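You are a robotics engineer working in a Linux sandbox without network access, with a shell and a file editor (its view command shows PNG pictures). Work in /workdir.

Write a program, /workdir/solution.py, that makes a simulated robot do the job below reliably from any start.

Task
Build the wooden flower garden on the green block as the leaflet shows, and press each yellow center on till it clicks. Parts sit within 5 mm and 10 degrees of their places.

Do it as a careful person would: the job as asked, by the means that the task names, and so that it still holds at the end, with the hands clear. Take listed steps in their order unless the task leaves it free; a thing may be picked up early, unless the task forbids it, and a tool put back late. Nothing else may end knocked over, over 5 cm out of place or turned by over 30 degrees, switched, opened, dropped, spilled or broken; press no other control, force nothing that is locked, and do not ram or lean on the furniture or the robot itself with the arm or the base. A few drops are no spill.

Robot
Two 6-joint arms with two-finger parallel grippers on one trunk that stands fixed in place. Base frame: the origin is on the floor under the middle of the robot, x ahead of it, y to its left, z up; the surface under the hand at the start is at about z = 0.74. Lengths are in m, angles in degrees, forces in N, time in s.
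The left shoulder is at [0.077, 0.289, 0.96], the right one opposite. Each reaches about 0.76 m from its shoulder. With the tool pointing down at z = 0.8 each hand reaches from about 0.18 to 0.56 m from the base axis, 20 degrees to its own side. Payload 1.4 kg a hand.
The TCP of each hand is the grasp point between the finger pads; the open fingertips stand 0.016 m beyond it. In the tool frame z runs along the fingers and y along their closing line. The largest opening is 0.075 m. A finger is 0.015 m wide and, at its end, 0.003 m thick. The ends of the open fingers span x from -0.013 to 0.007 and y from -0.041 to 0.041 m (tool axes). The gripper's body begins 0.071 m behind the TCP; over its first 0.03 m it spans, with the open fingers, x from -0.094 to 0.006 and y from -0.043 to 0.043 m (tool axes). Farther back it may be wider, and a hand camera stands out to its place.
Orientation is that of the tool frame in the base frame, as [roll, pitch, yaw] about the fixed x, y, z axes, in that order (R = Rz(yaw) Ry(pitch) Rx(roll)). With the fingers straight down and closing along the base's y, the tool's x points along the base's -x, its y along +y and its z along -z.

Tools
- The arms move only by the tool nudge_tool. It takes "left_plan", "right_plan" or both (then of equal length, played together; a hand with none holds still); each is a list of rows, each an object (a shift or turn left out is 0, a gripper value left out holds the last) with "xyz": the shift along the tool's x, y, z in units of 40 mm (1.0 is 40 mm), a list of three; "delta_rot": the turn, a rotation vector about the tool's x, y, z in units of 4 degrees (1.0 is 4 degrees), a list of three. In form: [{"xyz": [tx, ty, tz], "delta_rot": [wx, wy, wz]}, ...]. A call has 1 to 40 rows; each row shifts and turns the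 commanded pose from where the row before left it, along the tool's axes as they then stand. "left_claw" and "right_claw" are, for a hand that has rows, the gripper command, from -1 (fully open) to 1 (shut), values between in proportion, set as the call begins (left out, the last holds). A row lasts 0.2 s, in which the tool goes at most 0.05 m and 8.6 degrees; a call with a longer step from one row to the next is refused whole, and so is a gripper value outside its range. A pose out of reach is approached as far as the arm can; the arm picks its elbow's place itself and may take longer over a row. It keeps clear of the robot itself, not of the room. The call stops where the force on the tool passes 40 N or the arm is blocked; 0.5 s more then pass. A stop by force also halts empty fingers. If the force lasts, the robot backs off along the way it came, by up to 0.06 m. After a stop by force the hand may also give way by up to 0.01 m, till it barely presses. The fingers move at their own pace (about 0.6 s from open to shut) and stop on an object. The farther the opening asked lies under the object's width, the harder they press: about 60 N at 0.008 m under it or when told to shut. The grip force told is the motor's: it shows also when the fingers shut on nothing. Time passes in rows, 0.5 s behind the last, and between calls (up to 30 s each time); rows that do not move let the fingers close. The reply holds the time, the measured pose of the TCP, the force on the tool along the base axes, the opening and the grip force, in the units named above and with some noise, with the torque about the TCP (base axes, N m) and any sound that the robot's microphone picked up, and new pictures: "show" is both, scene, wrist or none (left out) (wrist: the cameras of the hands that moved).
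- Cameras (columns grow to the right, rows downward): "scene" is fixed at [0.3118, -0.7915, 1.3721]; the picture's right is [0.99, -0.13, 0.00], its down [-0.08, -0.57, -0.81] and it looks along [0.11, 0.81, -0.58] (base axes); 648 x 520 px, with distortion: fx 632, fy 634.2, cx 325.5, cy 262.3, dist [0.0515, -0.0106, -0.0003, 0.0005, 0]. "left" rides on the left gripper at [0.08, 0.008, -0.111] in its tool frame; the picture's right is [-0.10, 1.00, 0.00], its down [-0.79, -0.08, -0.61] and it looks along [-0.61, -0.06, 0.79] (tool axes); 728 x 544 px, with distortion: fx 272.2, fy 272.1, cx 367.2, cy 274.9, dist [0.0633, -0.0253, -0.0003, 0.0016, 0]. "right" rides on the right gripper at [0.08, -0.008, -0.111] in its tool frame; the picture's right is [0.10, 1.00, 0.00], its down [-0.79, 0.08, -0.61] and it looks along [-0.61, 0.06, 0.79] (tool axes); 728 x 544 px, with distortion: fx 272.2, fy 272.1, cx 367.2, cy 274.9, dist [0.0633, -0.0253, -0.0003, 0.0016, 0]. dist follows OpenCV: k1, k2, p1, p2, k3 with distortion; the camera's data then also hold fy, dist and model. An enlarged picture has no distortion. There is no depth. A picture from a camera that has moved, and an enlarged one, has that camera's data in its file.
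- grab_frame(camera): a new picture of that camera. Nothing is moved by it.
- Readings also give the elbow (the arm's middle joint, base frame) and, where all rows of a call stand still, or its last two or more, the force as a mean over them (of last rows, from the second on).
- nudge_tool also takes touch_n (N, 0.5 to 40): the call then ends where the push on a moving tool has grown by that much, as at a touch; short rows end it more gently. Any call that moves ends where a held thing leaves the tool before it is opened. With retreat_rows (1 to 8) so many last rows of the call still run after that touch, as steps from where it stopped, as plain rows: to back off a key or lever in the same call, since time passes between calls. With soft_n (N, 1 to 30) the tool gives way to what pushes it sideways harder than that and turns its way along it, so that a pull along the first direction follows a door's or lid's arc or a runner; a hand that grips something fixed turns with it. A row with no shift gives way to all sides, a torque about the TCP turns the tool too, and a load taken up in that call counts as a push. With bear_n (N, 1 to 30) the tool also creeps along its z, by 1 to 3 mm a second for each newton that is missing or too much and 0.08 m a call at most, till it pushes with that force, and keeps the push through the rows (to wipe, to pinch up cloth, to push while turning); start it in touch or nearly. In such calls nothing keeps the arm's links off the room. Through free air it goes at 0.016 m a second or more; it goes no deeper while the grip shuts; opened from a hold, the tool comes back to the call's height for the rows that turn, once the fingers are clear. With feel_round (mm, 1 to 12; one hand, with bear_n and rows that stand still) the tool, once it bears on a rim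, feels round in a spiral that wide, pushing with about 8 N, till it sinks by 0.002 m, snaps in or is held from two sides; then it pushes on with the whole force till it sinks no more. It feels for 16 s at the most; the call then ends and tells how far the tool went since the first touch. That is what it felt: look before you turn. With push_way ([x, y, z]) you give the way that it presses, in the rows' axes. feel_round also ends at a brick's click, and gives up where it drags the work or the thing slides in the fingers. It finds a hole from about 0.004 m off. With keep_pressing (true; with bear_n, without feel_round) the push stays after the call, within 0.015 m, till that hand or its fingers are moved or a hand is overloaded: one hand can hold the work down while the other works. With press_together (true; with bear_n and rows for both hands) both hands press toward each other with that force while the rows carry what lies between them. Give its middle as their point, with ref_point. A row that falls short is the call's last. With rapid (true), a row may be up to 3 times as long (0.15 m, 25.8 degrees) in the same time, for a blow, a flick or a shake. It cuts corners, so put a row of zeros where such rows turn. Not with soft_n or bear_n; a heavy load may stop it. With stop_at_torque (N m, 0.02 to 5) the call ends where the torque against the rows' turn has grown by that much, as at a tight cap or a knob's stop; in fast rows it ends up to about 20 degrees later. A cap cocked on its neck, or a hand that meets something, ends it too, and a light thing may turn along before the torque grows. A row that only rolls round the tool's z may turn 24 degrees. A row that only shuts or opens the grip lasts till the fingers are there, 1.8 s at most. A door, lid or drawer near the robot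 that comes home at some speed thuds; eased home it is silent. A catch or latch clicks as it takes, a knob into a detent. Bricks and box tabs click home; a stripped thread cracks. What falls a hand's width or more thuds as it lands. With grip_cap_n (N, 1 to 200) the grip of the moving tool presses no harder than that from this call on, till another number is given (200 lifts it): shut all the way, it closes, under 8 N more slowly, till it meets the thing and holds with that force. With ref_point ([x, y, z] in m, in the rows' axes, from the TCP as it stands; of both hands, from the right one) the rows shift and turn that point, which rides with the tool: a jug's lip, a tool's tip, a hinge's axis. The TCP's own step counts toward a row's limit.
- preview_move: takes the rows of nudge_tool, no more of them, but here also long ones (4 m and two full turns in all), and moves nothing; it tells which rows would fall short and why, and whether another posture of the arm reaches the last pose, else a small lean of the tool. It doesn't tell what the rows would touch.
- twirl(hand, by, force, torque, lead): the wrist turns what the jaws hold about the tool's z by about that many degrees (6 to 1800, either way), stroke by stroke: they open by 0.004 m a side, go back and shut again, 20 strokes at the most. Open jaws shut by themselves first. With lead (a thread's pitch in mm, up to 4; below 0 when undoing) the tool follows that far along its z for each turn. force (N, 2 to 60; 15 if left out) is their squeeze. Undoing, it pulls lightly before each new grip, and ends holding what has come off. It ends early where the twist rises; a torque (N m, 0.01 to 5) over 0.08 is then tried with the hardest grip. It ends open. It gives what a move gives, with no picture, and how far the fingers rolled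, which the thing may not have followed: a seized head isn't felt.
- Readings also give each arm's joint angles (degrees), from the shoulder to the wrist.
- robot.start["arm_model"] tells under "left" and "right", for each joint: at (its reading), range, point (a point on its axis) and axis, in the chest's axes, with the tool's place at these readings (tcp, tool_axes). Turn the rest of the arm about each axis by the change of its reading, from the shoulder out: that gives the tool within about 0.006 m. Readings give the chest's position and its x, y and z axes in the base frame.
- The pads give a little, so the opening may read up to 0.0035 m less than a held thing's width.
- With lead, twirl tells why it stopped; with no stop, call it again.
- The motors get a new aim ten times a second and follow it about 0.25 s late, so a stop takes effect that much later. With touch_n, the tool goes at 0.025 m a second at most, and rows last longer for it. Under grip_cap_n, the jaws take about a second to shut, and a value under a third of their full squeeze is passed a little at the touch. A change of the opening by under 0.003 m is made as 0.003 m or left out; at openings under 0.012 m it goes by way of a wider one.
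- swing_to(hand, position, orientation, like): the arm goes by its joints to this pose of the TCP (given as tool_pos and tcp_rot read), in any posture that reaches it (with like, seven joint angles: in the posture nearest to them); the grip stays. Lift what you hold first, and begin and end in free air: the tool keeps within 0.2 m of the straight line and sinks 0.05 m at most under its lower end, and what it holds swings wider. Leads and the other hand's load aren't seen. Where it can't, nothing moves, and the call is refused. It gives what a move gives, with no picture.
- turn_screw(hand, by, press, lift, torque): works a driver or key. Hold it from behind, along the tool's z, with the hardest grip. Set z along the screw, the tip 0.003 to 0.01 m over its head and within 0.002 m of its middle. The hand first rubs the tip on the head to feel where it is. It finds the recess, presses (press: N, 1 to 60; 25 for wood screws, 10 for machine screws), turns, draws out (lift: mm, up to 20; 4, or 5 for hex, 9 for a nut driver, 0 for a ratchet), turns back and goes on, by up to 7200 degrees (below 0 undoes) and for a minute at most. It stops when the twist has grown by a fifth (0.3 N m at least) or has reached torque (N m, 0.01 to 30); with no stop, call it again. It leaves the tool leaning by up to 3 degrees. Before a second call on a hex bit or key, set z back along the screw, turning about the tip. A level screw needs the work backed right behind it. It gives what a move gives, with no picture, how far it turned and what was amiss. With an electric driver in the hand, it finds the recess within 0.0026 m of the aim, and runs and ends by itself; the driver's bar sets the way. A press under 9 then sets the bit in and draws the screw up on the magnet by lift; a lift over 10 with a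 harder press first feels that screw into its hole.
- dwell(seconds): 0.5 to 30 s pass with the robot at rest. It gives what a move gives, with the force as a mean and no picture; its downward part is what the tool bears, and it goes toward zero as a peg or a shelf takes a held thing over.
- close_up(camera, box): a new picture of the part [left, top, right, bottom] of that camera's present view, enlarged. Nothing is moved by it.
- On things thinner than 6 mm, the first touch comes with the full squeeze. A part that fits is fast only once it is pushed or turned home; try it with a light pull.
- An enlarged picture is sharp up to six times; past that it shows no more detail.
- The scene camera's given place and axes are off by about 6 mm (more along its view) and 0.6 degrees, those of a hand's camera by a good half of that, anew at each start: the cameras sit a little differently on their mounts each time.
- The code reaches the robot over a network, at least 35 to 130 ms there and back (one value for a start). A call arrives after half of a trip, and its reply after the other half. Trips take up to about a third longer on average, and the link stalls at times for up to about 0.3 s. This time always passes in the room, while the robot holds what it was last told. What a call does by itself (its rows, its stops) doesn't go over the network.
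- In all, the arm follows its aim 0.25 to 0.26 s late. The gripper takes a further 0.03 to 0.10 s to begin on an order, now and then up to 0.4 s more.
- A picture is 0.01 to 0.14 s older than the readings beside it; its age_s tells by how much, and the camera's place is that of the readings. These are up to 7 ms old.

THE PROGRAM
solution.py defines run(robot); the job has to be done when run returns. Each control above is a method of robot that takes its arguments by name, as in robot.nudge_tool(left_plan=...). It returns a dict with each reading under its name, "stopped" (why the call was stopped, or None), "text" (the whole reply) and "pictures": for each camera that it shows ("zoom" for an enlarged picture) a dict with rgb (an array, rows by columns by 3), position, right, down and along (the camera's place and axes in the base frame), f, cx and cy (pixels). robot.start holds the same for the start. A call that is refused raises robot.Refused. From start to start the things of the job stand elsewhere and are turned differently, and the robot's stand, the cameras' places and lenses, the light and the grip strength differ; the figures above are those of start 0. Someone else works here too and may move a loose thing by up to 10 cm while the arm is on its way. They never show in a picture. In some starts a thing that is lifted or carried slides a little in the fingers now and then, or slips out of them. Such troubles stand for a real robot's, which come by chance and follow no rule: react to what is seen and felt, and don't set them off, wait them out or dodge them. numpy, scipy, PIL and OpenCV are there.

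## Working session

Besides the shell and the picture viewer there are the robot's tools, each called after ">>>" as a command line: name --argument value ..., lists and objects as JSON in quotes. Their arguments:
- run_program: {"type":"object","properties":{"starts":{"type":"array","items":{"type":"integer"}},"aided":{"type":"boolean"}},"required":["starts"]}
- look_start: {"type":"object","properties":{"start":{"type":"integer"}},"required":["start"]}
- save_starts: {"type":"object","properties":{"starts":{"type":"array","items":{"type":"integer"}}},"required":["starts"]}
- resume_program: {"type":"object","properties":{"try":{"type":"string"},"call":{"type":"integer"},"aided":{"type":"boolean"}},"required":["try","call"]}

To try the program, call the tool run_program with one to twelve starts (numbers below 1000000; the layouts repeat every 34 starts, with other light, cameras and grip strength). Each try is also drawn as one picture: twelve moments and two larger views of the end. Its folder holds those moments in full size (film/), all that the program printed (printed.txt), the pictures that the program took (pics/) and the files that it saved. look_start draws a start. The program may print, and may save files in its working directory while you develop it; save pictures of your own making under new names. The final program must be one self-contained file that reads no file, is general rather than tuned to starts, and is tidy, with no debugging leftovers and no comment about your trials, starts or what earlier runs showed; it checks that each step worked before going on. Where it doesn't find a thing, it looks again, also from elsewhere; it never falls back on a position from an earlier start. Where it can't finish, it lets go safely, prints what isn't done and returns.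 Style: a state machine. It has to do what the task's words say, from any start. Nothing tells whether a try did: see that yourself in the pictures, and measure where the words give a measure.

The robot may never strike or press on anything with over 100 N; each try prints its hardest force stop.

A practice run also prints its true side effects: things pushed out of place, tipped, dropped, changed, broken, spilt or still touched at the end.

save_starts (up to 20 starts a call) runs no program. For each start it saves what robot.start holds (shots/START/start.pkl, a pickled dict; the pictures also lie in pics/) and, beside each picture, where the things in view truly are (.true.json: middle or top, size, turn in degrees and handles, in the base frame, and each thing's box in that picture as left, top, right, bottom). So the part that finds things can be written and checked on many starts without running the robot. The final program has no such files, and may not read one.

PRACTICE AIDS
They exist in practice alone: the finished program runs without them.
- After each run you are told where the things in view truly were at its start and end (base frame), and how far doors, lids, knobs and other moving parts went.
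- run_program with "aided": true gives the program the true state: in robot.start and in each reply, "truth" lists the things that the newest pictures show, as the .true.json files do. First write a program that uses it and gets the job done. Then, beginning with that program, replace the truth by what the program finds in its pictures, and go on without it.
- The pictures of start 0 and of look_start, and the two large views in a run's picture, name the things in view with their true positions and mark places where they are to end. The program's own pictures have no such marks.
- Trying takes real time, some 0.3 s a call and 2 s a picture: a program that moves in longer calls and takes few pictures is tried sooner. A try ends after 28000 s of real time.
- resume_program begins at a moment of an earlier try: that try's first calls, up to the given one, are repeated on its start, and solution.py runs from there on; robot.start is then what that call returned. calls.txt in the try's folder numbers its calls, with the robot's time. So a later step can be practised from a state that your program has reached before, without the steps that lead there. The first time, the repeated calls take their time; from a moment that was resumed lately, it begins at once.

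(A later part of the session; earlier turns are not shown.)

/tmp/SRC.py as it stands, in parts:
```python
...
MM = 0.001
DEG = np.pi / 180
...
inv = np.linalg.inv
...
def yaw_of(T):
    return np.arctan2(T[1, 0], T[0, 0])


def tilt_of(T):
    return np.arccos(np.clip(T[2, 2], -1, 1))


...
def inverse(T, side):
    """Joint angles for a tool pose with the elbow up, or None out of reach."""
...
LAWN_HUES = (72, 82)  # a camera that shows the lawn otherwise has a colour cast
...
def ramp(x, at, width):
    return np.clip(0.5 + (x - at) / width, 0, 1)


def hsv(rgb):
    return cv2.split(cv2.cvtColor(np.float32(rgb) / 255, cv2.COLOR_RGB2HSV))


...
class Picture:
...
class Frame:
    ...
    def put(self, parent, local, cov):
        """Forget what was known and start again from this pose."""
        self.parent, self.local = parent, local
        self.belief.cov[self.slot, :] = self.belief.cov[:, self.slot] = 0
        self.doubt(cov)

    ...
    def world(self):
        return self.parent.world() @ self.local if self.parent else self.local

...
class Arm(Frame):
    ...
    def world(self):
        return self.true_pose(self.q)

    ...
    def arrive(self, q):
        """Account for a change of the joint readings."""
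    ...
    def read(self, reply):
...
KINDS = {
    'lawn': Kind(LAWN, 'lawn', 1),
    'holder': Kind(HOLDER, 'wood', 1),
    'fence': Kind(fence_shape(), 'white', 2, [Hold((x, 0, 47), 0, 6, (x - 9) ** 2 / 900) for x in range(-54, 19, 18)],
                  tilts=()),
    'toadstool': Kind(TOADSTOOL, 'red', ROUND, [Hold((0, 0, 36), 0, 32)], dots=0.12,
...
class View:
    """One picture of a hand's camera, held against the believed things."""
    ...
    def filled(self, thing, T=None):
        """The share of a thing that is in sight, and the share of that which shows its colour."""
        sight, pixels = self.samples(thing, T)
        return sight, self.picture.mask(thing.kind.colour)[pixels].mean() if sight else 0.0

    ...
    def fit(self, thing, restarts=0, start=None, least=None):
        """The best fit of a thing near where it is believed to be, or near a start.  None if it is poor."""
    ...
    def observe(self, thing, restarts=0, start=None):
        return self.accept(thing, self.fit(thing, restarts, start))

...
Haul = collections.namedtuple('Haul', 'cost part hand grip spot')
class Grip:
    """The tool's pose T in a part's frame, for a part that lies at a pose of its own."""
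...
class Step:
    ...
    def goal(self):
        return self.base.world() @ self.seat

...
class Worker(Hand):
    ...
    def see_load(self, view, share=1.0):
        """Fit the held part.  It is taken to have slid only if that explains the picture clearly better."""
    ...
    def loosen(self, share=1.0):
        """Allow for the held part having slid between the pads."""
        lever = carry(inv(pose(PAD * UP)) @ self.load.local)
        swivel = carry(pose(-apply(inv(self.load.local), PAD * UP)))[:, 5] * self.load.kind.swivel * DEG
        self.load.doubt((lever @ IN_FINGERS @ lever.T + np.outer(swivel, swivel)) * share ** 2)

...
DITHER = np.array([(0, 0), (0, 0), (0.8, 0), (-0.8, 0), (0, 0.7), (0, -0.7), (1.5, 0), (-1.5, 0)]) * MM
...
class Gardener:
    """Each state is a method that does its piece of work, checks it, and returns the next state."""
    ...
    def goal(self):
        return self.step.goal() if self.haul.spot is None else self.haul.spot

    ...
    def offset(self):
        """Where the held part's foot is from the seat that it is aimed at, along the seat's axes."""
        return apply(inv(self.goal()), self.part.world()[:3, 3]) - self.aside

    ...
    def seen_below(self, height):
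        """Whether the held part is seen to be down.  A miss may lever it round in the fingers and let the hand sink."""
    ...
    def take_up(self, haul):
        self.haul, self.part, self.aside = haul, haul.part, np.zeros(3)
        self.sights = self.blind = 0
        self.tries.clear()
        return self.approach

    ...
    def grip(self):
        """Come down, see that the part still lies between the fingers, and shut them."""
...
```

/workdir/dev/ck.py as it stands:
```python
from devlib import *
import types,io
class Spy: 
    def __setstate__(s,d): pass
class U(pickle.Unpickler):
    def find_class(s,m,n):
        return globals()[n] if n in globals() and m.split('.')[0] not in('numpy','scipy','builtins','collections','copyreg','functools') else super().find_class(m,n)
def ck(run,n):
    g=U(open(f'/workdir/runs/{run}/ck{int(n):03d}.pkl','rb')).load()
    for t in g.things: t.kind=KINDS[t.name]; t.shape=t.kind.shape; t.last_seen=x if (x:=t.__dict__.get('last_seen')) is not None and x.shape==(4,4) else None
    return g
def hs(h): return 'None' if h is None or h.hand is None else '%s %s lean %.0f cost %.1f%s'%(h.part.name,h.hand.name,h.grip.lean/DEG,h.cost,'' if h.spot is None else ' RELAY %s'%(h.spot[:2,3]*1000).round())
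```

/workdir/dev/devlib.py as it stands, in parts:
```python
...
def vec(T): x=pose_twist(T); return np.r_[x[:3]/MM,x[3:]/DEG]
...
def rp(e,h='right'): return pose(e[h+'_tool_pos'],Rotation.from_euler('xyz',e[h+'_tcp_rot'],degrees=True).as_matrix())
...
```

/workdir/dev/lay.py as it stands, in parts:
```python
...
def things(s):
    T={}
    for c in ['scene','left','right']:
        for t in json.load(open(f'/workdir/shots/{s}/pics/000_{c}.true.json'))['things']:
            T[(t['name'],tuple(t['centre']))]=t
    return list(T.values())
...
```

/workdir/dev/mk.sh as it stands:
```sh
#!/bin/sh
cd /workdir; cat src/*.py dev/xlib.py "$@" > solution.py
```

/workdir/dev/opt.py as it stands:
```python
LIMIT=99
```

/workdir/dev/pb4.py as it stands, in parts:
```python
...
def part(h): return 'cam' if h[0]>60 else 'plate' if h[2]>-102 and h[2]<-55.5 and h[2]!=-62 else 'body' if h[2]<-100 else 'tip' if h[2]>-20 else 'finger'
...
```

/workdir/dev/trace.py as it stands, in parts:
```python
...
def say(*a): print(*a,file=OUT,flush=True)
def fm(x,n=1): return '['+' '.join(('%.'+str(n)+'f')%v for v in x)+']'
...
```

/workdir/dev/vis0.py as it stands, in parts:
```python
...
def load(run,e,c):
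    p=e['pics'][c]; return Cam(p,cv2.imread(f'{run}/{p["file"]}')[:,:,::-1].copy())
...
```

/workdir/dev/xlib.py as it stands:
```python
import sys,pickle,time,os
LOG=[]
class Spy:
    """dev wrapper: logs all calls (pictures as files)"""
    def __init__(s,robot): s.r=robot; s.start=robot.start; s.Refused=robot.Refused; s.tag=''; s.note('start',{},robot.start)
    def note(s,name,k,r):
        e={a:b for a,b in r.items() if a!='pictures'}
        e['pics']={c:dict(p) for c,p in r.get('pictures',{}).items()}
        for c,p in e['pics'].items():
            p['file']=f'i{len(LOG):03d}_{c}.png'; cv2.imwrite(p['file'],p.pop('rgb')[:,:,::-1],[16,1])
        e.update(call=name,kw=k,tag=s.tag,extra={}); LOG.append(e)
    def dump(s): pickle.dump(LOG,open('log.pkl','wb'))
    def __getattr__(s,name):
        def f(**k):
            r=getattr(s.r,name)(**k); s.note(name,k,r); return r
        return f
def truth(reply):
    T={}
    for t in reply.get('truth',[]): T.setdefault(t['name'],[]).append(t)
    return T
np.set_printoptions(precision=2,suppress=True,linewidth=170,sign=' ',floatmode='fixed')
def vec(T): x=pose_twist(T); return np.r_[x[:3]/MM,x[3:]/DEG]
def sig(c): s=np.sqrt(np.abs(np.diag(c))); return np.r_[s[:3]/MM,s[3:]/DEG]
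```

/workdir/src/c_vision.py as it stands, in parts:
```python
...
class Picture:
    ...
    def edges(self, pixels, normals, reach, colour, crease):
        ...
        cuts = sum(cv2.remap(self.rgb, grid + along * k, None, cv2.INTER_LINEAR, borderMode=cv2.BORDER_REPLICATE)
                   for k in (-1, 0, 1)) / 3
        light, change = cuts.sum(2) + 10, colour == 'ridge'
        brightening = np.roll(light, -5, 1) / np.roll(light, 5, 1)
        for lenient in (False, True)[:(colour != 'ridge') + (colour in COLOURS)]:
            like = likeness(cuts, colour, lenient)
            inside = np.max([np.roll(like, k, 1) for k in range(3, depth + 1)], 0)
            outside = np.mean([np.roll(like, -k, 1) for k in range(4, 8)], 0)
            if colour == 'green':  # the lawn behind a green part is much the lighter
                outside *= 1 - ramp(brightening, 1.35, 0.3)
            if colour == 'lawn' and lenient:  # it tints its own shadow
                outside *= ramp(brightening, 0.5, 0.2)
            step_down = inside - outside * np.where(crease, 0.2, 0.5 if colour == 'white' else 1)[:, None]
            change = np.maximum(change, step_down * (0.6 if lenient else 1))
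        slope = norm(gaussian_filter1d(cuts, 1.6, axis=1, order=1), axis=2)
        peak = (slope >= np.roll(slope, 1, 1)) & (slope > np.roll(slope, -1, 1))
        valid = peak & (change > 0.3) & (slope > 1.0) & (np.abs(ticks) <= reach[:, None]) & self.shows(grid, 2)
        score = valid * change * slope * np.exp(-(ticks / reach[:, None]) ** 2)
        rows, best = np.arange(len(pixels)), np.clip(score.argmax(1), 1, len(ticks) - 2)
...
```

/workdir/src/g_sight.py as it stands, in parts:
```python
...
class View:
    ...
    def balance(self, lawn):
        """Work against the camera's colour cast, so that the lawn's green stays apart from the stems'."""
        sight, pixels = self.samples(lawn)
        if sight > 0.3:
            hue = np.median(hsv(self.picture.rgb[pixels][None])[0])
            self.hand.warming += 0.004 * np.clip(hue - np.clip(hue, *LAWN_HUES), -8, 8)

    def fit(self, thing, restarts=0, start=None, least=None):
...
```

```bash
cd /workdir; export OMP_NUM_THREADS=1; python3 dev/rg.py base 042_start233 042_start230 039_start107 > /dev/null 2>&1; cat > /tmp/e.py <<'EOF'
from dev.ed import *
sub(G,'''            self.hand.warming += 0.004 * np.clip(hue - np.clip(hue, *LAWN_HUES), -8, 8)
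''','''            self.hand.warming = np.clip(self.hand.warming + 0.004 * (hue - np.clip(hue, *LAWN_HUES)), -0.04, 0.07)
''')
sub(C,'''            if colour == 'green':  # the lawn behind a green part is much the lighter
                outside *= 1 - ramp(brightening, 1.35, 0.3)
''','''            if colour == 'green':  # the lawn behind a green part is much the lighter, or as light and the yellower
                hue = hsv(cuts)[0]
                yellower = ramp(np.roll(hue, 5, 1) - np.roll(hue, -5, 1), 13, 8) * ramp(brightening, 0.85, 0.15)
                outside *= 1 - np.maximum(ramp(brightening, 1.35, 0.3), yellower)
''')
EOF
PYTHONPATH=. python3 /tmp/e.py; python3 dev/rg.py new 042_start233 042_start230 039_start107; python3 dev/rg.py -c base new | cut -c1-200
```

```text
('center', False) 61 sup 0.94->0.94 ok 61->61 shift90 0.00 max 0.0 []
('center', True) 73 sup 0.90->0.90 ok 68->68 shift90 0.00 max 0.0 []
('fence', False) 15 sup 0.93->0.93 ok 15->15 shift90 0.00 max 0.0 []
('fence', True) 15 sup 0.98->0.98 ok 15->15 shift90 0.00 max 0.0 []
('lawn', False) 269 sup 0.98->0.98 ok 269->269 shift90 0.00 max 0.0 []
('lawn', True) 39 sup 0.98->0.98 ok 39->39 shift90 0.00 max 0.0 []
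('leaf', False) 149 sup 0.95->0.96 ok 146->147 shift90 0.00 max 0.1 []
('leaf', True) 79 sup 0.97->0.97 ok 79->79 shift90 0.02 max 0.5 []
('pink blossom', False) 25 sup 0.95->0.95 ok 25->25 shift90 0.00 max 0.0 []
('pink blossom', True) 28 sup 0.99->0.99 ok 28->28 shift90 0.00 max 0.0 []
('purple blossom', False) 30 sup 0.95->0.95 ok 30->30 shift90 0.00 max 0.0 []
('purple blossom', True) 40 sup 0.98->0.98 ok 40->40 shift90 0.00 max 0.0 []
('red blossom', False) 50 sup 0.95->0.95 ok 49->49 shift90 0.00 max 0.0 []
('red blossom', True) 53 sup 0.98->0.98 ok 53->53 shift90 0.00 max 0.0 []
('stem', False) 148 sup 0.87->0.89 ok 137->142 shift90 0.01 max 0.0 []
('stem', True) 168 sup 0.93->0.96 ok 157->167 shift90 0.03 max 0.9 []
('toadstool', False) 15 sup 0.87->0.87 ok 14->14 shift90 0.00 max 0.0 []
('toadstool', True) 15 sup 0.89->0.89 ok 15->15 shift90 0.00 max 0.0 []
```

```bash
cd /workdir; export OMP_NUM_THREADS=1; cat > dev/force.py <<'EOF'
# dev only: forces aiming misses and returns to the holder, to practise the recovery
BACK={'fence','middling stem','short stem'}; MISSED=set()
_sight=Gardener.sight
def sight2(self):
    r=_sight(self)
    if self.part.name in BACK and r==self.line_up: BACK.discard(self.part.name); say('    FORCED put_away'); return self.put_away
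    return r
sight2.__name__='sight'; Gardener.sight=sight2
_gt=Gardener.get_through
def gt(self,gate,tries):
    global DITHER
    if self.part.name=='leaf' and id(self.step) not in MISSED and self.haul.spot is None:
        MISSED.add(id(self.step)); keep=DITHER; DITHER=keep*0+np.array([(0,4),(-4,0),(3,3)][len(MISSED)-1])*MM; say('    FORCED miss, grip',fm(self.haul.grip.T[:3,3]/MM),'w',self.haul.grip.width)
        try: return _gt(self,gate,tries)
        finally: DITHER=keep
    return _gt(self,gate,tries)
Gardener.get_through=gt
EOF
cat >> dev/trace.py <<'EOF'
_sb=Gardener.seen_below
def sb(self,h):
    before=self.offset(); r=_sb(self,h); say('    =seen',self.part.name,bool(r),'limit %.1f'%(h/MM),fm(before/MM),fm(self.offset()/MM),'tilt in hand %.0f'%(tilt_of(self.haul.grip.T@self.part.local)/DEG)); return r
Gardener.seen_below=sb
EOF
sh dev/mk.sh dev/trace.py dev/opt.py; timeout 560 python3 dev/mock.py 2 2>&1 | tail -5; grep -c CRASH runs/mock2/trace.txt; grep "=seen" runs/mock2/trace.txt | head -20; echo 'LIMIT=8' > dev/opt8.py; sh dev/mk.sh dev/trace.py dev/force.py dev/opt8.py
```

```text
Not put on: center
calls 346 sim 698 real 232
[('lon', 0, 28, -18), ('mid', 75, 28, -18), ('sho', -75, 28, -18), ('fen', -35, -34, -17), ('pin', -75, 28, 67), ('pur', 1, 28, 132), ('red', 75, 28, 97), ('toa', 76, -31, -18), ('lea', -75, 28, 25), ('lea', 75, 28, 55), ('lea', 0, 28, 90), ('cen', -75, 28, 76), ('cen', -13, 43, 111), ('cen', 76, 28, 106)]
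0
    =seen fence True limit 7.0 [0.1 0.0 -0.7] [-0.5 0.0 -0.5] tilt in hand 3
    =seen toadstool True limit 7.0 [0.1 0.0 0.1] [0.1 0.0 0.0] tilt in hand 0
    =seen long stem True limit 7.0 [0.0 0.1 0.4] [-0.1 0.2 0.4] tilt in hand 0
    =seen middling stem True limit 7.0 [0.1 0.0 0.6] [0.1 0.0 0.6] tilt in hand 0
    =seen short stem True limit 7.0 [0.1 -0.1 0.3] [0.1 -0.0 0.3] tilt in hand 0
    =seen leaf True limit 58.7 [0.0 0.0 54.5] [0.0 0.0 54.5] tilt in hand 0
    =seen leaf True limit 7.0 [-0.0 -0.1 -0.2] [-0.0 -0.1 -0.2] tilt in hand 0
    =seen leaf True limit 58.7 [0.0 0.0 54.5] [0.0 0.0 54.5] tilt in hand 0
    =seen leaf True limit 7.0 [-0.0 -0.0 -0.1] [-0.0 -0.0 -0.1] tilt in hand 0
    =seen leaf True limit 58.7 [-0.0 0.0 54.5] [-0.0 0.0 54.5] tilt in hand 0
    =seen leaf True limit 7.0 [0.1 -0.0 -0.2] [0.1 -0.0 -0.2] tilt in hand 0
    =seen pink blossom True limit 7.0 [0.0 -0.1 -0.3] [0.0 -0.1 -0.3] tilt in hand 0
    =seen red blossom True limit 7.0 [-0.0 -0.1 -0.1] [0.0 -0.1 -0.1] tilt in hand 0
    =seen purple blossom True limit 7.0 [0.0 -0.0 -0.1] [-0.0 -0.0 -0.1] tilt in hand 0
```

>>> run_program --starts '[230,233,300]' --aided true

```text
start 230: the program ran to its end; ended at 981 s after 565 calls; force stops 0; side effects: none; picture: runs/044_start230/film.png
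truly, at the start (base frame, m): lawn block middle [0.404, -0.153, 0.753], turned -67.0 degrees; short stem middle [0.469, -0.425, 0.797], turned -167.0 degrees; leaf pair middle [0.469, 0.066, 0.744], turned -138.0 degrees; pink blossom middle [0.503, 0.207, 0.744], turned 164.0 degrees; long stem middle [0.517, -0.413, 0.83], turned -167.0 degrees; leaf pair middle [0.363, 0.133, 0.744], turned 42.0 degrees; purple blossom middle [0.589, 0.012, 0.744], turned 6.0 degrees; middling stem middle [0.42, -0.436, 0.812], turned -167.0 degrees; leaf pair middle [0.605, -0.227, 0.744], turned 65.0 degrees; red blossom middle [0.58, 0.112, 0.744], turned 116.0 degrees; picket fence middle [0.434, -0.387, 0.776], turned -167.0 degrees; wooden toadstool middle [0.671, -0.386, 0.766], turned 66.0 degrees; flower center middle [0.28, 0.132, 0.748], turned 32.0 degrees; flower center middle [0.387, 0.021, 0.748], turned 49.0 degrees; flower center middle [0.63, -0.148, 0.748], turned -20.0 degrees; worn pad middle [0.35, 0.295, 0.744], turned 180.0 degrees
truly, at the end (base frame, m): lawn block middle [0.404, -0.153, 0.753], turned -67.0 degrees; short stem middle [0.4, -0.073, 0.799], turned -149.0 degrees; leaf pair middle [0.4, -0.073, 0.795], turned -69.0 degrees; pink blossom middle [0.503, 0.207, 0.744], turned 164.0 degrees; long stem middle [0.431, -0.141, 0.832], turned -122.0 degrees; leaf pair middle [0.46, -0.212, 0.825], turned -67.0 degrees; purple blossom middle [0.589, 0.012, 0.744], turned 6.0 degrees; middling stem middle [0.459, -0.212, 0.814], turned -170.0 degrees; leaf pair middle [0.432, -0.14, 0.861], turned 113.0 degrees; red blossom middle [0.58, 0.112, 0.744], turned 116.0 degrees; picket fence middle [0.359, -0.135, 0.778], turned 113.0 degrees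; wooden toadstool middle [0.406, -0.235, 0.774], turned -35.0 degrees; flower center middle [0.28, 0.132, 0.748], turned 32.0 degrees; flower center middle [0.387, 0.021, 0.748], turned 49.0 degrees; flower center middle [0.63, -0.148, 0.748], turned -20.0 degrees; new pad middle [0.37, 0.39, 0.744], turned 180.0 degrees
Not put on: pink blossom, red blossom, purple blossom, center, center, center

start 233: the program ran to its end; ended at 657 s after 401 calls; force stops 0; side effects: none; picture: runs/044_start233/film.png
truly, at the start (base frame, m): lawn block middle [0.43, -0.125, 0.753], turned 91.0 degrees; short stem middle [0.536, -0.39, 0.797], turned 163.0 degrees; leaf pair middle [0.394, 0.26, 0.744], turned -49.0 degrees; pink blossom middle [0.51, 0.19, 0.744], turned 171.0 degrees; long stem middle [0.583, -0.405, 0.83], turned 163.0 degrees; leaf pair middle [0.567, 0.131, 0.744], turned 4.0 degrees; purple blossom middle [0.377, 0.159, 0.744], turned -170.0 degrees; middling stem middle [0.488, -0.375, 0.812], turned 163.0 degrees; leaf pair middle [0.538, -0.037, 0.744], turned -124.0 degrees; red blossom middle [0.614, -0.136, 0.744], turned 1.0 degrees; picket fence middle [0.525, -0.34, 0.776], turned 163.0 degrees; wooden toadstool middle [0.538, -0.228, 0.766], turned 73.0 degrees; flower center middle [0.338, 0.048, 0.748], turned 5.0 degrees; flower center middle [0.59, 0.047, 0.748], turned -72.0 degrees; flower center middle [0.385, 0.084, 0.748], turned -68.0 degrees; worn pad middle [0.4, 0.345, 0.744], turned 180.0 degrees
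truly, at the end (base frame, m): lawn block middle [0.43, -0.125, 0.753], turned 91.0 degrees; short stem middle [0.403, -0.2, 0.799], turned -144.0 degrees; leaf pair middle [0.4, -0.05, 0.825], turned -89.0 degrees; pink blossom middle [0.51, 0.19, 0.744], turned 171.0 degrees; long stem middle [0.402, -0.125, 0.832], turned -162.0 degrees; leaf pair middle [0.402, -0.125, 0.86], turned -89.0 degrees; purple blossom middle [0.377, 0.159, 0.744], turned -170.0 degrees; middling stem middle [0.4, -0.05, 0.814], turned -130.0 degrees; leaf pair middle [0.403, -0.2, 0.795], turned -89.0 degrees; red blossom middle [0.614, -0.136, 0.744], turned 1.0 degrees; picket fence middle [0.465, -0.159, 0.778], turned 91.0 degrees; wooden toadstool middle [0.46, -0.049, 0.774], turned 117.0 degrees; flower center middle [0.338, 0.048, 0.748], turned 5.0 degrees; flower center middle [0.59, 0.047, 0.748], turned -72.0 degrees; flower center middle [0.385, 0.084, 0.748], turned -68.0 degrees; worn pad middle [0.4, 0.345, 0.744], turned 180.0 degrees
Not put on: pink blossom, red blossom, purple blossom, center, center, center

start 300: the program ran to its end; ended at 641 s after 393 calls; force stops 0; side effects: none; picture: runs/044_start300/film.png
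truly, at the start (base frame, m): lawn block middle [0.342, -0.078, 0.753], turned -82.0 degrees; short stem middle [0.361, -0.361, 0.797], turned -177.0 degrees; leaf pair middle [0.345, 0.248, 0.744], turned -24.0 degrees; pink blossom middle [0.336, 0.122, 0.744], turned -161.0 degrees; long stem middle [0.411, -0.358, 0.83], turned -177.0 degrees; leaf pair middle [0.484, 0.016, 0.744], turned -94.0 degrees; purple blossom middle [0.474, -0.064, 0.744], turned 79.0 degrees; middling stem middle [0.312, -0.363, 0.812], turned -177.0 degrees; leaf pair middle [0.555, 0.07, 0.744], turned 104.0 degrees; red blossom middle [0.473, -0.206, 0.744], turned 74.0 degrees; picket fence middle [0.335, -0.318, 0.776], turned -177.0 degrees; wooden toadstool middle [0.549, -0.324, 0.766], turned 170.0 degrees; flower center middle [0.335, -0.245, 0.748], turned -35.0 degrees; flower center middle [0.446, 0.197, 0.748], turned 162.0 degrees; flower center middle [0.429, 0.117, 0.748], turned -13.0 degrees; stem block middle [0.336, -0.34, 0.752], turned -177.0 degrees
truly, at the end (base frame, m): lawn block middle [0.342, -0.078, 0.753], turned -82.0 degrees; short stem middle [0.359, 0.0, 0.799], turned -156.0 degrees; leaf pair middle [0.36, 0.001, 0.795], turned -82.0 degrees; pink blossom middle [0.336, 0.122, 0.744], turned -161.0 degrees; long stem middle [0.37, -0.074, 0.832], turned -126.0 degrees; leaf pair middle [0.38, -0.148, 0.825], turned -82.0 degrees; purple blossom middle [0.474, -0.064, 0.744], turned 79.0 degrees; middling stem middle [0.38, -0.148, 0.814], turned 179.0 degrees; leaf pair middle [0.37, -0.074, 0.86], turned 98.0 degrees; red blossom middle [0.473, -0.206, 0.744], turned 74.0 degrees; picket fence middle [0.303, -0.047, 0.778], turned -82.0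 degrees; wooden toadstool middle [0.322, -0.157, 0.774], turned -82.0 degrees; flower center middle [0.335, -0.245, 0.748], turned -35.0 degrees; flower center middle [0.446, 0.197, 0.748], turned 162.0 degrees; flower center middle [0.429, 0.117, 0.748], turned -13.0 degrees; stem block middle [0.335, -0.34, 0.752], turned -178.0 degrees
Not put on: pink blossom, red blossom, purple blossom, center, center, center
```

```bash
cd /workdir; cp dev/final_a.py solution.py; for r in 230 233 300; do echo == $r; grep -E "APPROACH|FORCED|=seen|BACK_OUT|PUT_AWAY|SET_DOWN|RECOVER|CRASH|LET_GO|thud|STOP" runs/044_start$r/trace.txt | cut -c1-130; done
```

```text
== 230
APPROACH @10 t47 fence right lean 8 x17 cost 1.8
    FORCED put_away
PUT_AWAY @25 t84
SET_DOWN @26 t92
APPROACH @40 t115 fence right lean 8 x17 cost 2.2
    =seen fence True limit 7.0 [-0.2 0.6 0.8] [-0.1 0.5 0.8] tilt in hand 1
APPROACH @71 t160 toadstool right lean 41 x-7 cost 4.7
APPROACH @72 t166 toadstool right lean -108 x10 cost 23.6 RELAY
SET_DOWN @82 t213
APPROACH @88 t223 toadstool right lean -41 x9 cost 9.5 RELAY
SET_DOWN @98 t276
APPROACH @104 t286 toadstool right lean 8 x-1 cost 1.0
BACK_OUT @129 t327
    =seen toadstool True limit 7.0 [-0.1 -0.3 -0.2] [-0.2 -0.4 0.3] tilt in hand 0
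APPROACH @167 t374 long stem right lean 22 x-4 cost 0.7
BACK_OUT @206 t432
    =seen long stem True limit 7.0 [-0.6 0.4 0.0] [-0.6 0.6 0.1] tilt in hand 0
APPROACH @229 t458 middling stem right lean 15 x-3 cost 0.4
    FORCED put_away
PUT_AWAY @240 t479
SET_DOWN @241 t485
APPROACH @255 t507 middling stem right lean 15 x-3 cost 0.5
    =seen middling stem True limit 7.0 [1.0 -0.3 -0.3] [1.1 -0.2 -0.1] tilt in hand 0
APPROACH @294 t560 short stem right lean 15 x-3 cost 0.3
    FORCED put_away
PUT_AWAY @309 t590
SET_DOWN @310 t597
APPROACH @320 t614 short stem right lean 15 x-3 cost 0.5
    =seen short stem True limit 7.0 [0.3 0.2 0.2] [0.4 0.3 0.2] tilt in hand 1
APPROACH @356 t669 leaf left lean 22 x-0 cost 3.2
    FORCED miss, grip [-0.0 -3.7 18.9] w 0.06
BACK_OUT @381 t714
    =seen leaf True limit 58.7 [-0.7 -0.1 53.3] [-0.7 -0.2 53.4] tilt in hand 0
    =seen leaf True limit 7.0 [0.4 -0.6 -1.1] [0.4 -0.7 -1.1] tilt in hand 0
APPROACH @412 t751 leaf right lean 22 x13 cost 3.4
    FORCED miss, grip [13.3 0.0 18.9] w 0.02
BACK_OUT @439 t806
    =seen leaf True limit 58.7 [-0.7 -0.2 56.2] [-0.7 -0.2 56.2] tilt in hand 0
    =seen leaf True limit 7.0 [0.7 0.2 -0.2] [0.7 0.2 -0.4] tilt in hand 0
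APPROACH @474 t852 leaf right lean 29 x-0 cost 6.0
    FORCED miss, grip [-0.0 -4.8 18.7] w 0.06
BACK_OUT @498 t891
    =seen leaf True limit 58.7 [-0.3 0.2 54.2] [-0.3 0.1 54.2] tilt in hand 1
    =seen leaf True limit 7.0 [0.3 1.0 0.6] [0.3 1.0 0.6] tilt in hand 1
== 233
APPROACH @10 t43 fence right lean 15 x-3 cost 2.3
    FORCED put_away
PUT_AWAY @25 t82
SET_DOWN @26 t89
APPROACH @38 t108 fence right lean 8 x17 cost 3.4
    =seen fence True limit 7.0 [-0.3 -0.5 1.0] [-0.4 -0.4 1.0] tilt in hand 6
APPROACH @69 t153 toadstool right lean 15 x-3 cost 1.1
    =seen toadstool True limit 7.0 [-0.5 -0.0 -0.1] [-0.6 -0.0 -0.1] tilt in hand 0
APPROACH @104 t203 long stem right lean 29 x-5 cost 1.3
    =seen long stem True limit 7.0 [0.1 -0.5 0.5] [0.3 -1.0 0.5] tilt in hand 1
APPROACH @127 t238 middling stem right lean 15 x-3 cost 0.4
    FORCED put_away
PUT_AWAY @142 t266
SET_DOWN @143 t273
APPROACH @151 t286 middling stem right lean 15 x-3 cost 0.4
    =seen middling stem True limit 7.0 [-0.3 -0.4 0.4] [-0.2 -0.4 0.5] tilt in hand 1
APPROACH @180 t328 short stem right lean 15 x-3 cost 0.4
    FORCED put_away
PUT_AWAY @193 t353
SET_DOWN @194 t358
APPROACH @206 t377 short stem right lean 15 x-3 cost 0.6
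    =seen short stem True limit 7.0 [-0.3 0.0 0.0] [-0.3 -0.0 0.3] tilt in hand 0
APPROACH @236 t419 leaf right lean 29 x-0 cost 5.9
    FORCED miss, grip [-0.0 -4.8 18.7] w 0.06
BACK_OUT @256 t456
    =seen leaf True limit 58.7 [0.4 0.8 53.2] [0.4 0.8 53.2] tilt in hand 2
    =seen leaf True limit 7.0 [0.3 -1.9 0.3] [0.3 -1.8 0.3] tilt in hand 2
APPROACH @287 t492 leaf left lean 15 x-0 cost 2.2
    FORCED miss, grip [-0.0 -2.6 18.9] w 0.06
BACK_OUT @310 t529
    =seen leaf True limit 58.7 [0.2 0.8 55.4] [0.2 0.8 55.5] tilt in hand 0
    =seen leaf True limit 7.0 [-0.5 -0.2 0.8] [-0.4 -0.1 0.7] tilt in hand 0
APPROACH @339 t562 leaf left lean 35 x11 cost 4.1
    FORCED miss, grip [11.3 0.0 18.3] w 0.02
BACK_OUT @365 t605
    =seen leaf True limit 58.7 [0.8 -0.6 54.6] [0.9 -0.6 54.7] tilt in hand 2
    =seen leaf True limit 7.0 [-2.0 -1.1 -0.4] [-1.9 -1.1 -0.3] tilt in hand 2
== 300
APPROACH @10 t40 fence right lean 8 x17 cost 1.8
    FORCED put_away
PUT_AWAY @22 t74
SET_DOWN @23 t82
APPROACH @35 t99 fence right lean -8 x1 cost 4.4
    =seen fence True limit 7.0 [0.0 0.1 0.7] [0.1 0.2 0.6] tilt in hand 0
APPROACH @64 t139 toadstool right lean 8 x-1 cost 2.1
    =seen toadstool True limit 7.0 [0.2 0.1 0.1] [0.3 -0.0 0.4] tilt in hand 0
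APPROACH @89 t180 long stem right lean 15 x-3 cost 0.3
    =seen long stem True limit 7.0 [-0.4 0.0 0.8] [-0.7 0.3 0.8] tilt in hand 1
APPROACH @120 t222 middling stem right lean 8 x-1 cost 0.4
    FORCED put_away
PUT_AWAY @131 t242
SET_DOWN @132 t248
APPROACH @140 t260 middling stem right lean 8 x-1 cost 0.6
    =seen middling stem True limit 7.0 [0.0 0.1 0.6] [0.0 0.2 0.6] tilt in hand 0
APPROACH @171 t303 short stem right lean 8 x-1 cost 0.3
    FORCED put_away
PUT_AWAY @182 t326
SET_DOWN @183 t334
APPROACH @193 t349 short stem right lean 8 x-1 cost 0.4
    =seen short stem True limit 7.0 [0.0 -0.0 0.1] [0.1 0.1 0.1] tilt in hand 1
APPROACH @226 t396 leaf left lean 15 x-0 cost 2.2
    FORCED miss, grip [-0.0 -2.6 18.9] w 0.06
BACK_OUT @247 t430
    =seen leaf True limit 58.7 [-0.2 -0.1 54.6] [-0.2 -0.1 54.7] tilt in hand 1
    =seen leaf True limit 7.0 [-0.4 1.1 1.0] [-0.4 1.0 1.0] tilt in hand 1
APPROACH @270 t455 leaf right lean 22 x13 cost 3.2
    FORCED miss, grip [13.3 0.0 18.9] w 0.02
BACK_OUT @299 t506
    =seen leaf True limit 58.7 [-1.1 -1.0 53.5] [-1.2 -1.0 53.4] tilt in hand 1
    =seen leaf True limit 7.0 [-0.4 0.5 0.0] [-0.2 0.4 0.1] tilt in hand 1
APPROACH @326 t540 leaf left lean 35 x-0 cost 3.3
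    FORCED miss, grip [-0.0 -5.7 18.3] w 0.06
BACK_OUT @347 t580
    =seen leaf True limit 58.7 [-0.3 0.9 55.3] [-0.3 0.9 55.4] tilt in hand 1
    =seen leaf True limit 7.0 [-0.2 0.3 0.1] [-0.2 0.2 0.1] tilt in hand 1
```

```bash
cd /workdir; export OMP_NUM_THREADS=1; ls runs/044_start230/ck*; cat > dev/t.py <<'EOF'
from ck import *
g=ck('044_start230',474); h=g.hands['right']; h.warming=getattr(h,'warming',0)
st=pickle.load(open('/workdir/shots/0/start.pkl','rb'))
def data(f):
    d=json.load(open(f+'.json')); d['rgb']=cv2.imread(f+'.png')[:,:,::-1]; return d
s0=data('/workdir/runs/041_start230/pics/000_right'); L=pickle.load(open('/workdir/runs/044_start230/log.pkl','rb'))
M=inv(rp(L[0]))@Picture(s0).told
def at(f):
    d=data(f); h.told=Picture(d).told@inv(M); h.arrive(inverse(h.told,1)); return View(h,d,g.things)
leaf=[t for t in g.things if t.name=='leaf' and not t.placed][0]; h.opening=.0183
for lean in (0,8,15,22):
    grip=Grip(leaf.kind.holds[1],lean*DEG,leaf.shape,np.eye(4)); leaf.put(h,inv(grip.T),np.zeros((6,6))); h.load=leaf; h.loosen(1)
    f=at('/workdir/runs/041_start230/pics/311_zoom').fit(leaf,6); print(lean,f and (f.support,vec(inv(f.guess)@f.T)))
    if f and f.surprise<8: best=lean
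grip=Grip(leaf.kind.holds[1],best*DEG,leaf.shape,np.eye(4)); leaf.put(h,inv(grip.T),np.zeros((6,6))); h.loosen(1)
at('/workdir/runs/041_start230/pics/311_zoom').observe(leaf,6); pickle.dump((best,leaf.local),open('/workdir/dev/piv.pkl','wb'))
for f in ('347_right','349_zoom'):
    v=at('/workdir/runs/043_start230/pics/'+f); cov=g.things[0].belief.cov.copy(); loc=leaf.local.copy()
    print(f,v.filled(leaf)); r=h.see_load(v); print(r and (r.support,vec(inv(loc)@leaf.local))); g.things[0].belief.cov=cov; leaf.local=loc
EOF
python3 dev/t.py
```

```text
runs/044_start230/ck010.pkl
runs/044_start230/ck039.pkl
runs/044_start230/ck040.pkl
runs/044_start230/ck071.pkl
runs/044_start230/ck072.pkl
runs/044_start230/ck088.pkl
runs/044_start230/ck104.pkl
runs/044_start230/ck167.pkl
runs/044_start230/ck229.pkl
runs/044_start230/ck254.pkl
runs/044_start230/ck255.pkl
runs/044_start230/ck294.pkl
runs/044_start230/ck319.pkl
runs/044_start230/ck320.pkl
runs/044_start230/ck356.pkl
runs/044_start230/ck412.pkl
runs/044_start230/ck474.pkl
runs/044_start230/ck564.pkl
0 (np.float64(0.9957081545064378), array([-2.11,  1.20,  3.17,  0.15,  8.26, -3.57]))
8 (np.float64(1.0), array([-1.30,  1.19,  1.34,  0.35,  0.36, -3.54]))
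15 (np.float64(1.0), array([-0.31,  1.18, -0.27,  0.52, -6.55, -3.52]))
22 (np.float64(1.0), array([  0.90,   1.17,  -1.84,   0.68, -13.45,  -3.49]))
347_right (np.float64(1.0), np.float64(0.25))
None
349_zoom (np.float64(1.0), np.float64(0.2))
None
```

```bash
cd /workdir; cat > dev/piv.py <<'EOF'
LIMIT=8
def run(robot):
    import types; m=types.ModuleType(__name__); m.__dict__.update(globals()); sys.modules[__name__]=m
    R=Spy(robot)
    try:
        g=pickle.load(open('/workdir/runs/044_start230/ck474.pkl','rb'))
        for t in g.things: t.kind=KINDS[t.name]; t.shape=t.kind.shape
        for h in g.hands.values(): h.robot=R; h.read(robot.start); h.aim=h.told; h.adrift=True
        g.hands['left'].parked=True
        h=g.hand=g.hands['right']; h.parked=False; lean,local=pickle.load(open('/workdir/dev/piv.pkl','rb'))
        leaf=[t for t in g.things if t.name=='leaf' and not t.placed][0]
        g.step=g.steps[7]; g.take_up(Haul(3,leaf,h,Grip(leaf.kind.holds[1],lean*DEG,leaf.shape,np.eye(4)),None)); g.origin=leaf.world()
        leaf.put(h,local,np.zeros((6,6))); h.load=leaf; h.loosen(.3); g.sights=1; G[0]=g; g.now='enter'
        g.turn=np.pi*round(yaw_of(inv(g.step.goal())@leaf.world())/np.pi)
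        g.run(g.release if g.seen_below(7*MM) else g.back_out)
    finally: R.dump()
EOF
sh dev/mk.sh dev/trace.py dev/piv.py
```

```text
(no output)
```

>>> resume_program --try "041_start230" --call 302 --aided true

```text
start 230: the program ran to its end; ended at 630 s after 60 calls; force stops 0; side effects: none; picture: runs/045_start230/film.png
truly, at the start (base frame, m): lawn block middle [0.404, -0.153, 0.753], turned -67.0 degrees; short stem middle [0.469, -0.425, 0.797], turned -167.0 degrees; leaf pair middle [0.469, 0.066, 0.744], turned -138.0 degrees; pink blossom middle [0.503, 0.207, 0.744], turned 164.0 degrees; long stem middle [0.517, -0.413, 0.83], turned -167.0 degrees; leaf pair middle [0.363, 0.133, 0.744], turned 42.0 degrees; purple blossom middle [0.589, 0.012, 0.744], turned 6.0 degrees; middling stem middle [0.42, -0.436, 0.812], turned -167.0 degrees; leaf pair middle [0.605, -0.227, 0.744], turned 65.0 degrees; red blossom middle [0.58, 0.112, 0.744], turned 116.0 degrees; picket fence middle [0.434, -0.387, 0.776], turned -167.0 degrees; wooden toadstool middle [0.671, -0.386, 0.766], turned 66.0 degrees; flower center middle [0.28, 0.132, 0.748], turned 32.0 degrees; flower center middle [0.387, 0.021, 0.748], turned 49.0 degrees; flower center middle [0.63, -0.148, 0.748], turned -20.0 degrees; worn pad middle [0.35, 0.295, 0.744], turned 180.0 degrees
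truly, at the end (base frame, m): lawn block middle [0.404, -0.153, 0.753], turned -67.0 degrees; short stem middle [0.401, -0.073, 0.799], turned -109.0 degrees; leaf pair middle [0.401, -0.074, 0.795], turned -67.0 degrees; pink blossom middle [0.503, 0.207, 0.744], turned 164.0 degrees; long stem middle [0.428, -0.14, 0.832], turned -123.0 degrees; leaf pair middle [0.46, -0.211, 0.825], turned -67.0 degrees; purple blossom middle [0.589, 0.012, 0.744], turned 6.0 degrees; middling stem middle [0.459, -0.211, 0.814], turned -128.0 degrees; leaf pair middle [0.427, -0.139, 0.861], turned -67.0 degrees; red blossom middle [0.58, 0.112, 0.744], turned 116.0 degrees; picket fence middle [0.358, -0.134, 0.778], turned -67.0 degrees; wooden toadstool middle [0.406, -0.235, 0.774], turned 158.0 degrees; flower center middle [0.28, 0.132, 0.748], turned 32.0 degrees; flower center middle [0.387, 0.021, 0.748], turned 49.0 degrees; flower center middle [0.63, -0.148, 0.748], turned -20.0 degrees; new pad middle [0.37, 0.39, 0.744], turned 180.0 degrees
Not put on: pink blossom, red blossom, purple blossom, center, center, center
```

```bash
cd /workdir; cat src/*.py > solution.py; grep -vE "^    @|fit lawn" runs/045_start230/trace.txt | cut -c1-140 | head -70
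```

```text
    #2 FAIL leaf f1084 sup 0.07 n8 d[0.0 -0.0 0.0 -0.0 0.0 0.0] s[0.66 0.63 0.72 0.27 0.79 1.92]
    #2 FAIL leaf f1084 sup 0.16 n26 d[-0.3 2.5 0.1 0.0 0.1 -7.6] s[1.58 0.68 1.92 0.86 2.51 1.90]
    =seen leaf False limit 7.0 [0.7 -12.1 -10.4] [0.7 -12.1 -10.4] tilt in hand 0
BACK_OUT @2 t531
CARRY @3 t537
SIGHT @5 t541
    #5 FAIL leaf f272 sup 0.04 n2 d[-0.0 0.0 -0.0 0.0 -0.0 -0.0] s[2.28 2.21 2.44 0.92 2.81 6.82]
    #5 FAIL leaf f272 sup 0.04 n2 d[-0.0 0.0 -0.0 0.0 -0.0 -0.0] s[4.65 4.50 4.95 1.87 5.73 13.90]
    #5 fit long stem f272 sup 0.74 n23 d[0.0 -0.1 -0.0 0.3 -1.8 0.0] s[0.38 0.28 0.39 0.11 0.15 0.13]
    #6 FAIL leaf f743 sup 0.03 n3 d[-0.0 -0.0 0.0 0.0 -0.0 0.0] s[4.65 4.51 4.95 1.87 5.73 13.90]
    #6 FAIL leaf f743 sup 0.06 n7 d[-0.0 -0.0 -0.0 0.0 -0.0 0.0] s[5.06 4.89 5.39 2.04 6.25 15.10]
    #6 fit long stem f743 sup 0.82 n55 d[0.0 0.0 0.0 0.0 -0.0 0.0] s[0.43 0.37 0.39 2.00 2.00 0.13]
CARRY @6 t541
SIGHT @7 t546
    #7 FAIL leaf f272 sup 0.05 n2 d[-0.0 0.0 0.0 -0.0 0.0 -0.0] s[5.08 4.92 5.40 2.04 6.26 15.18]
    #7 fit leaf f272 sup 0.86 n44 d[-3.2 1.3 19.5 -6.6 47.5 -3.0] s[1.41 0.29 0.09 0.58 0.21 0.74]
    #7 fit leaf f272 sup 0.86 n44 d[-0.6 -0.1 0.0 -0.3 0.1 0.2] s[1.45 0.30 0.09 0.61 0.22 0.76]
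    #7 fit long stem f272 sup 0.75 n24 d[0.0 -0.2 -0.0 0.3 -1.8 0.0] s[0.38 0.26 0.37 0.11 0.15 0.12]
    #8 FAIL leaf f808 sup 0.48 n74 d[0.0 0.0 -0.0 0.1 -0.0 -0.1] s[1.17 0.27 0.09 0.48 0.18 0.61]
    #8 fit leaf f808 sup 0.81 n88 d[6.0 1.4 -0.4 1.9 -0.6 -2.3] s[0.66 0.20 0.06 0.27 0.10 0.46]
    #8 fit leaf f808 sup 0.86 n91 d[1.1 0.2 -0.1 0.4 -0.1 -0.4] s[0.72 0.21 0.06 0.28 0.10 0.48]
    #8 fit long stem f808 sup 0.85 n58 d[0.2 -0.1 -0.0 -0.0 -0.1 -0.0] s[0.27 0.14 0.36 0.06 0.10 0.12]
    #7 fit leaf f272 sup 0.81 n39 d[-0.1 -0.1 0.0 -0.0 0.0 0.1] s[0.69 0.20 0.08 0.28 0.13 0.47]
    #7 fit long stem f272 sup 0.78 n25 d[0.0 -0.1 -0.0 0.0 0.0 -0.0] s[0.28 0.16 0.36 0.07 0.11 0.12]
PUT_AWAY @8 t546
CARRY @8 t546
SET_DOWN @9 t554
    #10 fit leaf f1630 sup 0.75 n150 d[0.3 0.1 -0.1 0.2 -0.1 -0.3] s[0.50 0.15 0.05 0.19 0.08 0.36]
    #10 FAIL leaf f1630 sup 0.68 n188 d[1.7 0.3 -1.3 -1.5 2.0 -0.8] s[0.73 0.28 0.03 0.30 0.11 0.66]
CHOOSE @15 t565
     ##PPPP###PP#P###
APPROACH @15 t565 leaf right lean 15 x-0 cost 2.5
    #16 fit leaf f272 sup 0.99 n84 d[0.7 3.0 -0.3 0.1 -0.0 -1.6] s[0.11 0.32 0.41 0.23 0.23 0.31]
    #17 fit leaf f1644 sup 0.96 n521 d[-0.0 0.3 -0.3 -0.0 0.0 -0.0] s[0.03 0.17 0.22 0.24 0.24 0.20]
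GRIP @17 t570
    #22 fit leaf f272 sup 0.99 n101 d[-0.4 0.3 -0.0 0.1 -0.1 0.1] s[0.08 0.26 0.25 0.24 0.23 0.24]
CARRY @24 t580
SIGHT @25 t585
    #25 fit long stem f272 sup 0.90 n43 d[-0.1 -0.0 -0.0 -0.0 -2.0 0.0] s[0.19 0.33 0.29 0.17 0.09 0.12]
    #26 fit leaf f1207 sup 1.00 n362 d[-0.1 0.1 0.2 0.5 0.1 0.3] s[0.04 0.19 0.18 0.42 0.28 0.30]
    #26 fit leaf f1207 sup 1.00 n363 d[-0.1 0.1 0.2 0.6 0.1 0.3] s[0.04 0.19 0.19 0.44 0.36 0.38]
    #26 fit long stem f1207 sup 0.99 n90 d[0.2 -0.1 0.1 -0.1 -0.1 -0.0] s[0.14 0.31 0.29 0.13 0.05 0.12]
    #25 fit leaf f272 sup 0.99 n84 d[-0.0 0.0 -0.1 0.1 0.0 0.0] s[0.10 0.21 0.20 0.41 0.28 0.30]
    #25 fit long stem f272 sup 0.90 n43 d[-0.0 -0.0 -0.0 0.0 0.0 -0.0] s[0.14 0.30 0.29 0.15 0.07 0.12]
LINE_UP @26 t585
    #30 fit leaf f1463 sup 1.00 n442 d[0.0 -0.0 0.1 -0.0 -0.0 -0.0] s[0.04 0.15 0.15 0.33 0.23 0.25]
    #30 fit long stem f1463 sup 0.96 n96 d[0.2 -0.1 0.1 -0.1 0.0 -0.0] s[0.12 0.29 0.26 0.13 0.05 0.13]
    #29 fit long stem f272 sup 0.96 n44 d[-0.0 -0.0 -0.0 0.0 0.1 -0.0] s[0.13 0.29 0.26 0.14 0.06 0.13]
ENTER @30 t589
    =off [-0.1 0.2 63.7] tilt 2.0
    #33 fit leaf f1455 sup 1.00 n413 d[0.0 -0.0 -0.0 -0.1 -0.0 -0.0] s[0.04 0.14 0.14 0.30 0.21 0.23]
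    #33 fit leaf f1455 sup 1.00 n413 d[0.0 -0.0 -0.0 -0.1 -0.1 -0.1] s[0.04 0.18 0.17 0.41 0.33 0.35]
    =seen leaf True limit 58.7 [0.3 0.9 54.1] [0.3 0.9 54.0] tilt in hand 1
    #56 fit leaf f1455 sup 1.00 n317 d[-0.0 -0.0 0.0 0.0 0.0 0.0] s[0.03 0.13 0.13 0.28 0.20 0.21]
    #56 fit leaf f1455 sup 1.00 n319 d[-0.0 -0.0 0.1 0.0 0.1 0.0] s[0.04 0.17 0.16 0.39 0.33 0.34]
    =seen leaf True limit 7.0 [0.6 0.9 2.4] [0.6 0.9 2.4] tilt in hand 1
RELEASE @56 t622
CHECK @58 t625
    #58 fit long stem f272 sup 0.97 n32 d[-0.1 -0.0 -0.0 0.1 -2.2 0.0] s[0.18 0.36 0.30 0.18 0.08 0.13]
    #58 fit leaf f272 sup 1.00 n49 d[-0.3 -0.2 -0.1 0.8 0.0 0.1] s[0.11 0.21 0.33 0.87 0.90 0.55]
    #58 fit long stem f272 sup 0.94 n30 d[-0.1 -0.0 -0.0 -0.2 0.2 0.0] s[0.18 0.38 0.30 0.19 0.08 0.13]
    #59 fit leaf f1648 sup 1.00 n356 d[-0.2 -0.3 0.0 0.2 -0.0 -0.0] s[0.03 0.16 0.28 0.59 0.51 0.29]
    #59 fit long stem f1648 sup 0.99 n151 d[0.3 0.0 0.4 0.1 -0.1 -0.0] s[0.04 0.35 0.48 0.19 0.02 0.13]
    =chk lonm:2/0 leaf:0/-0
CHOOSE @59 t625
     ##PPPP###PPPP###
FINISH @59 t625
```

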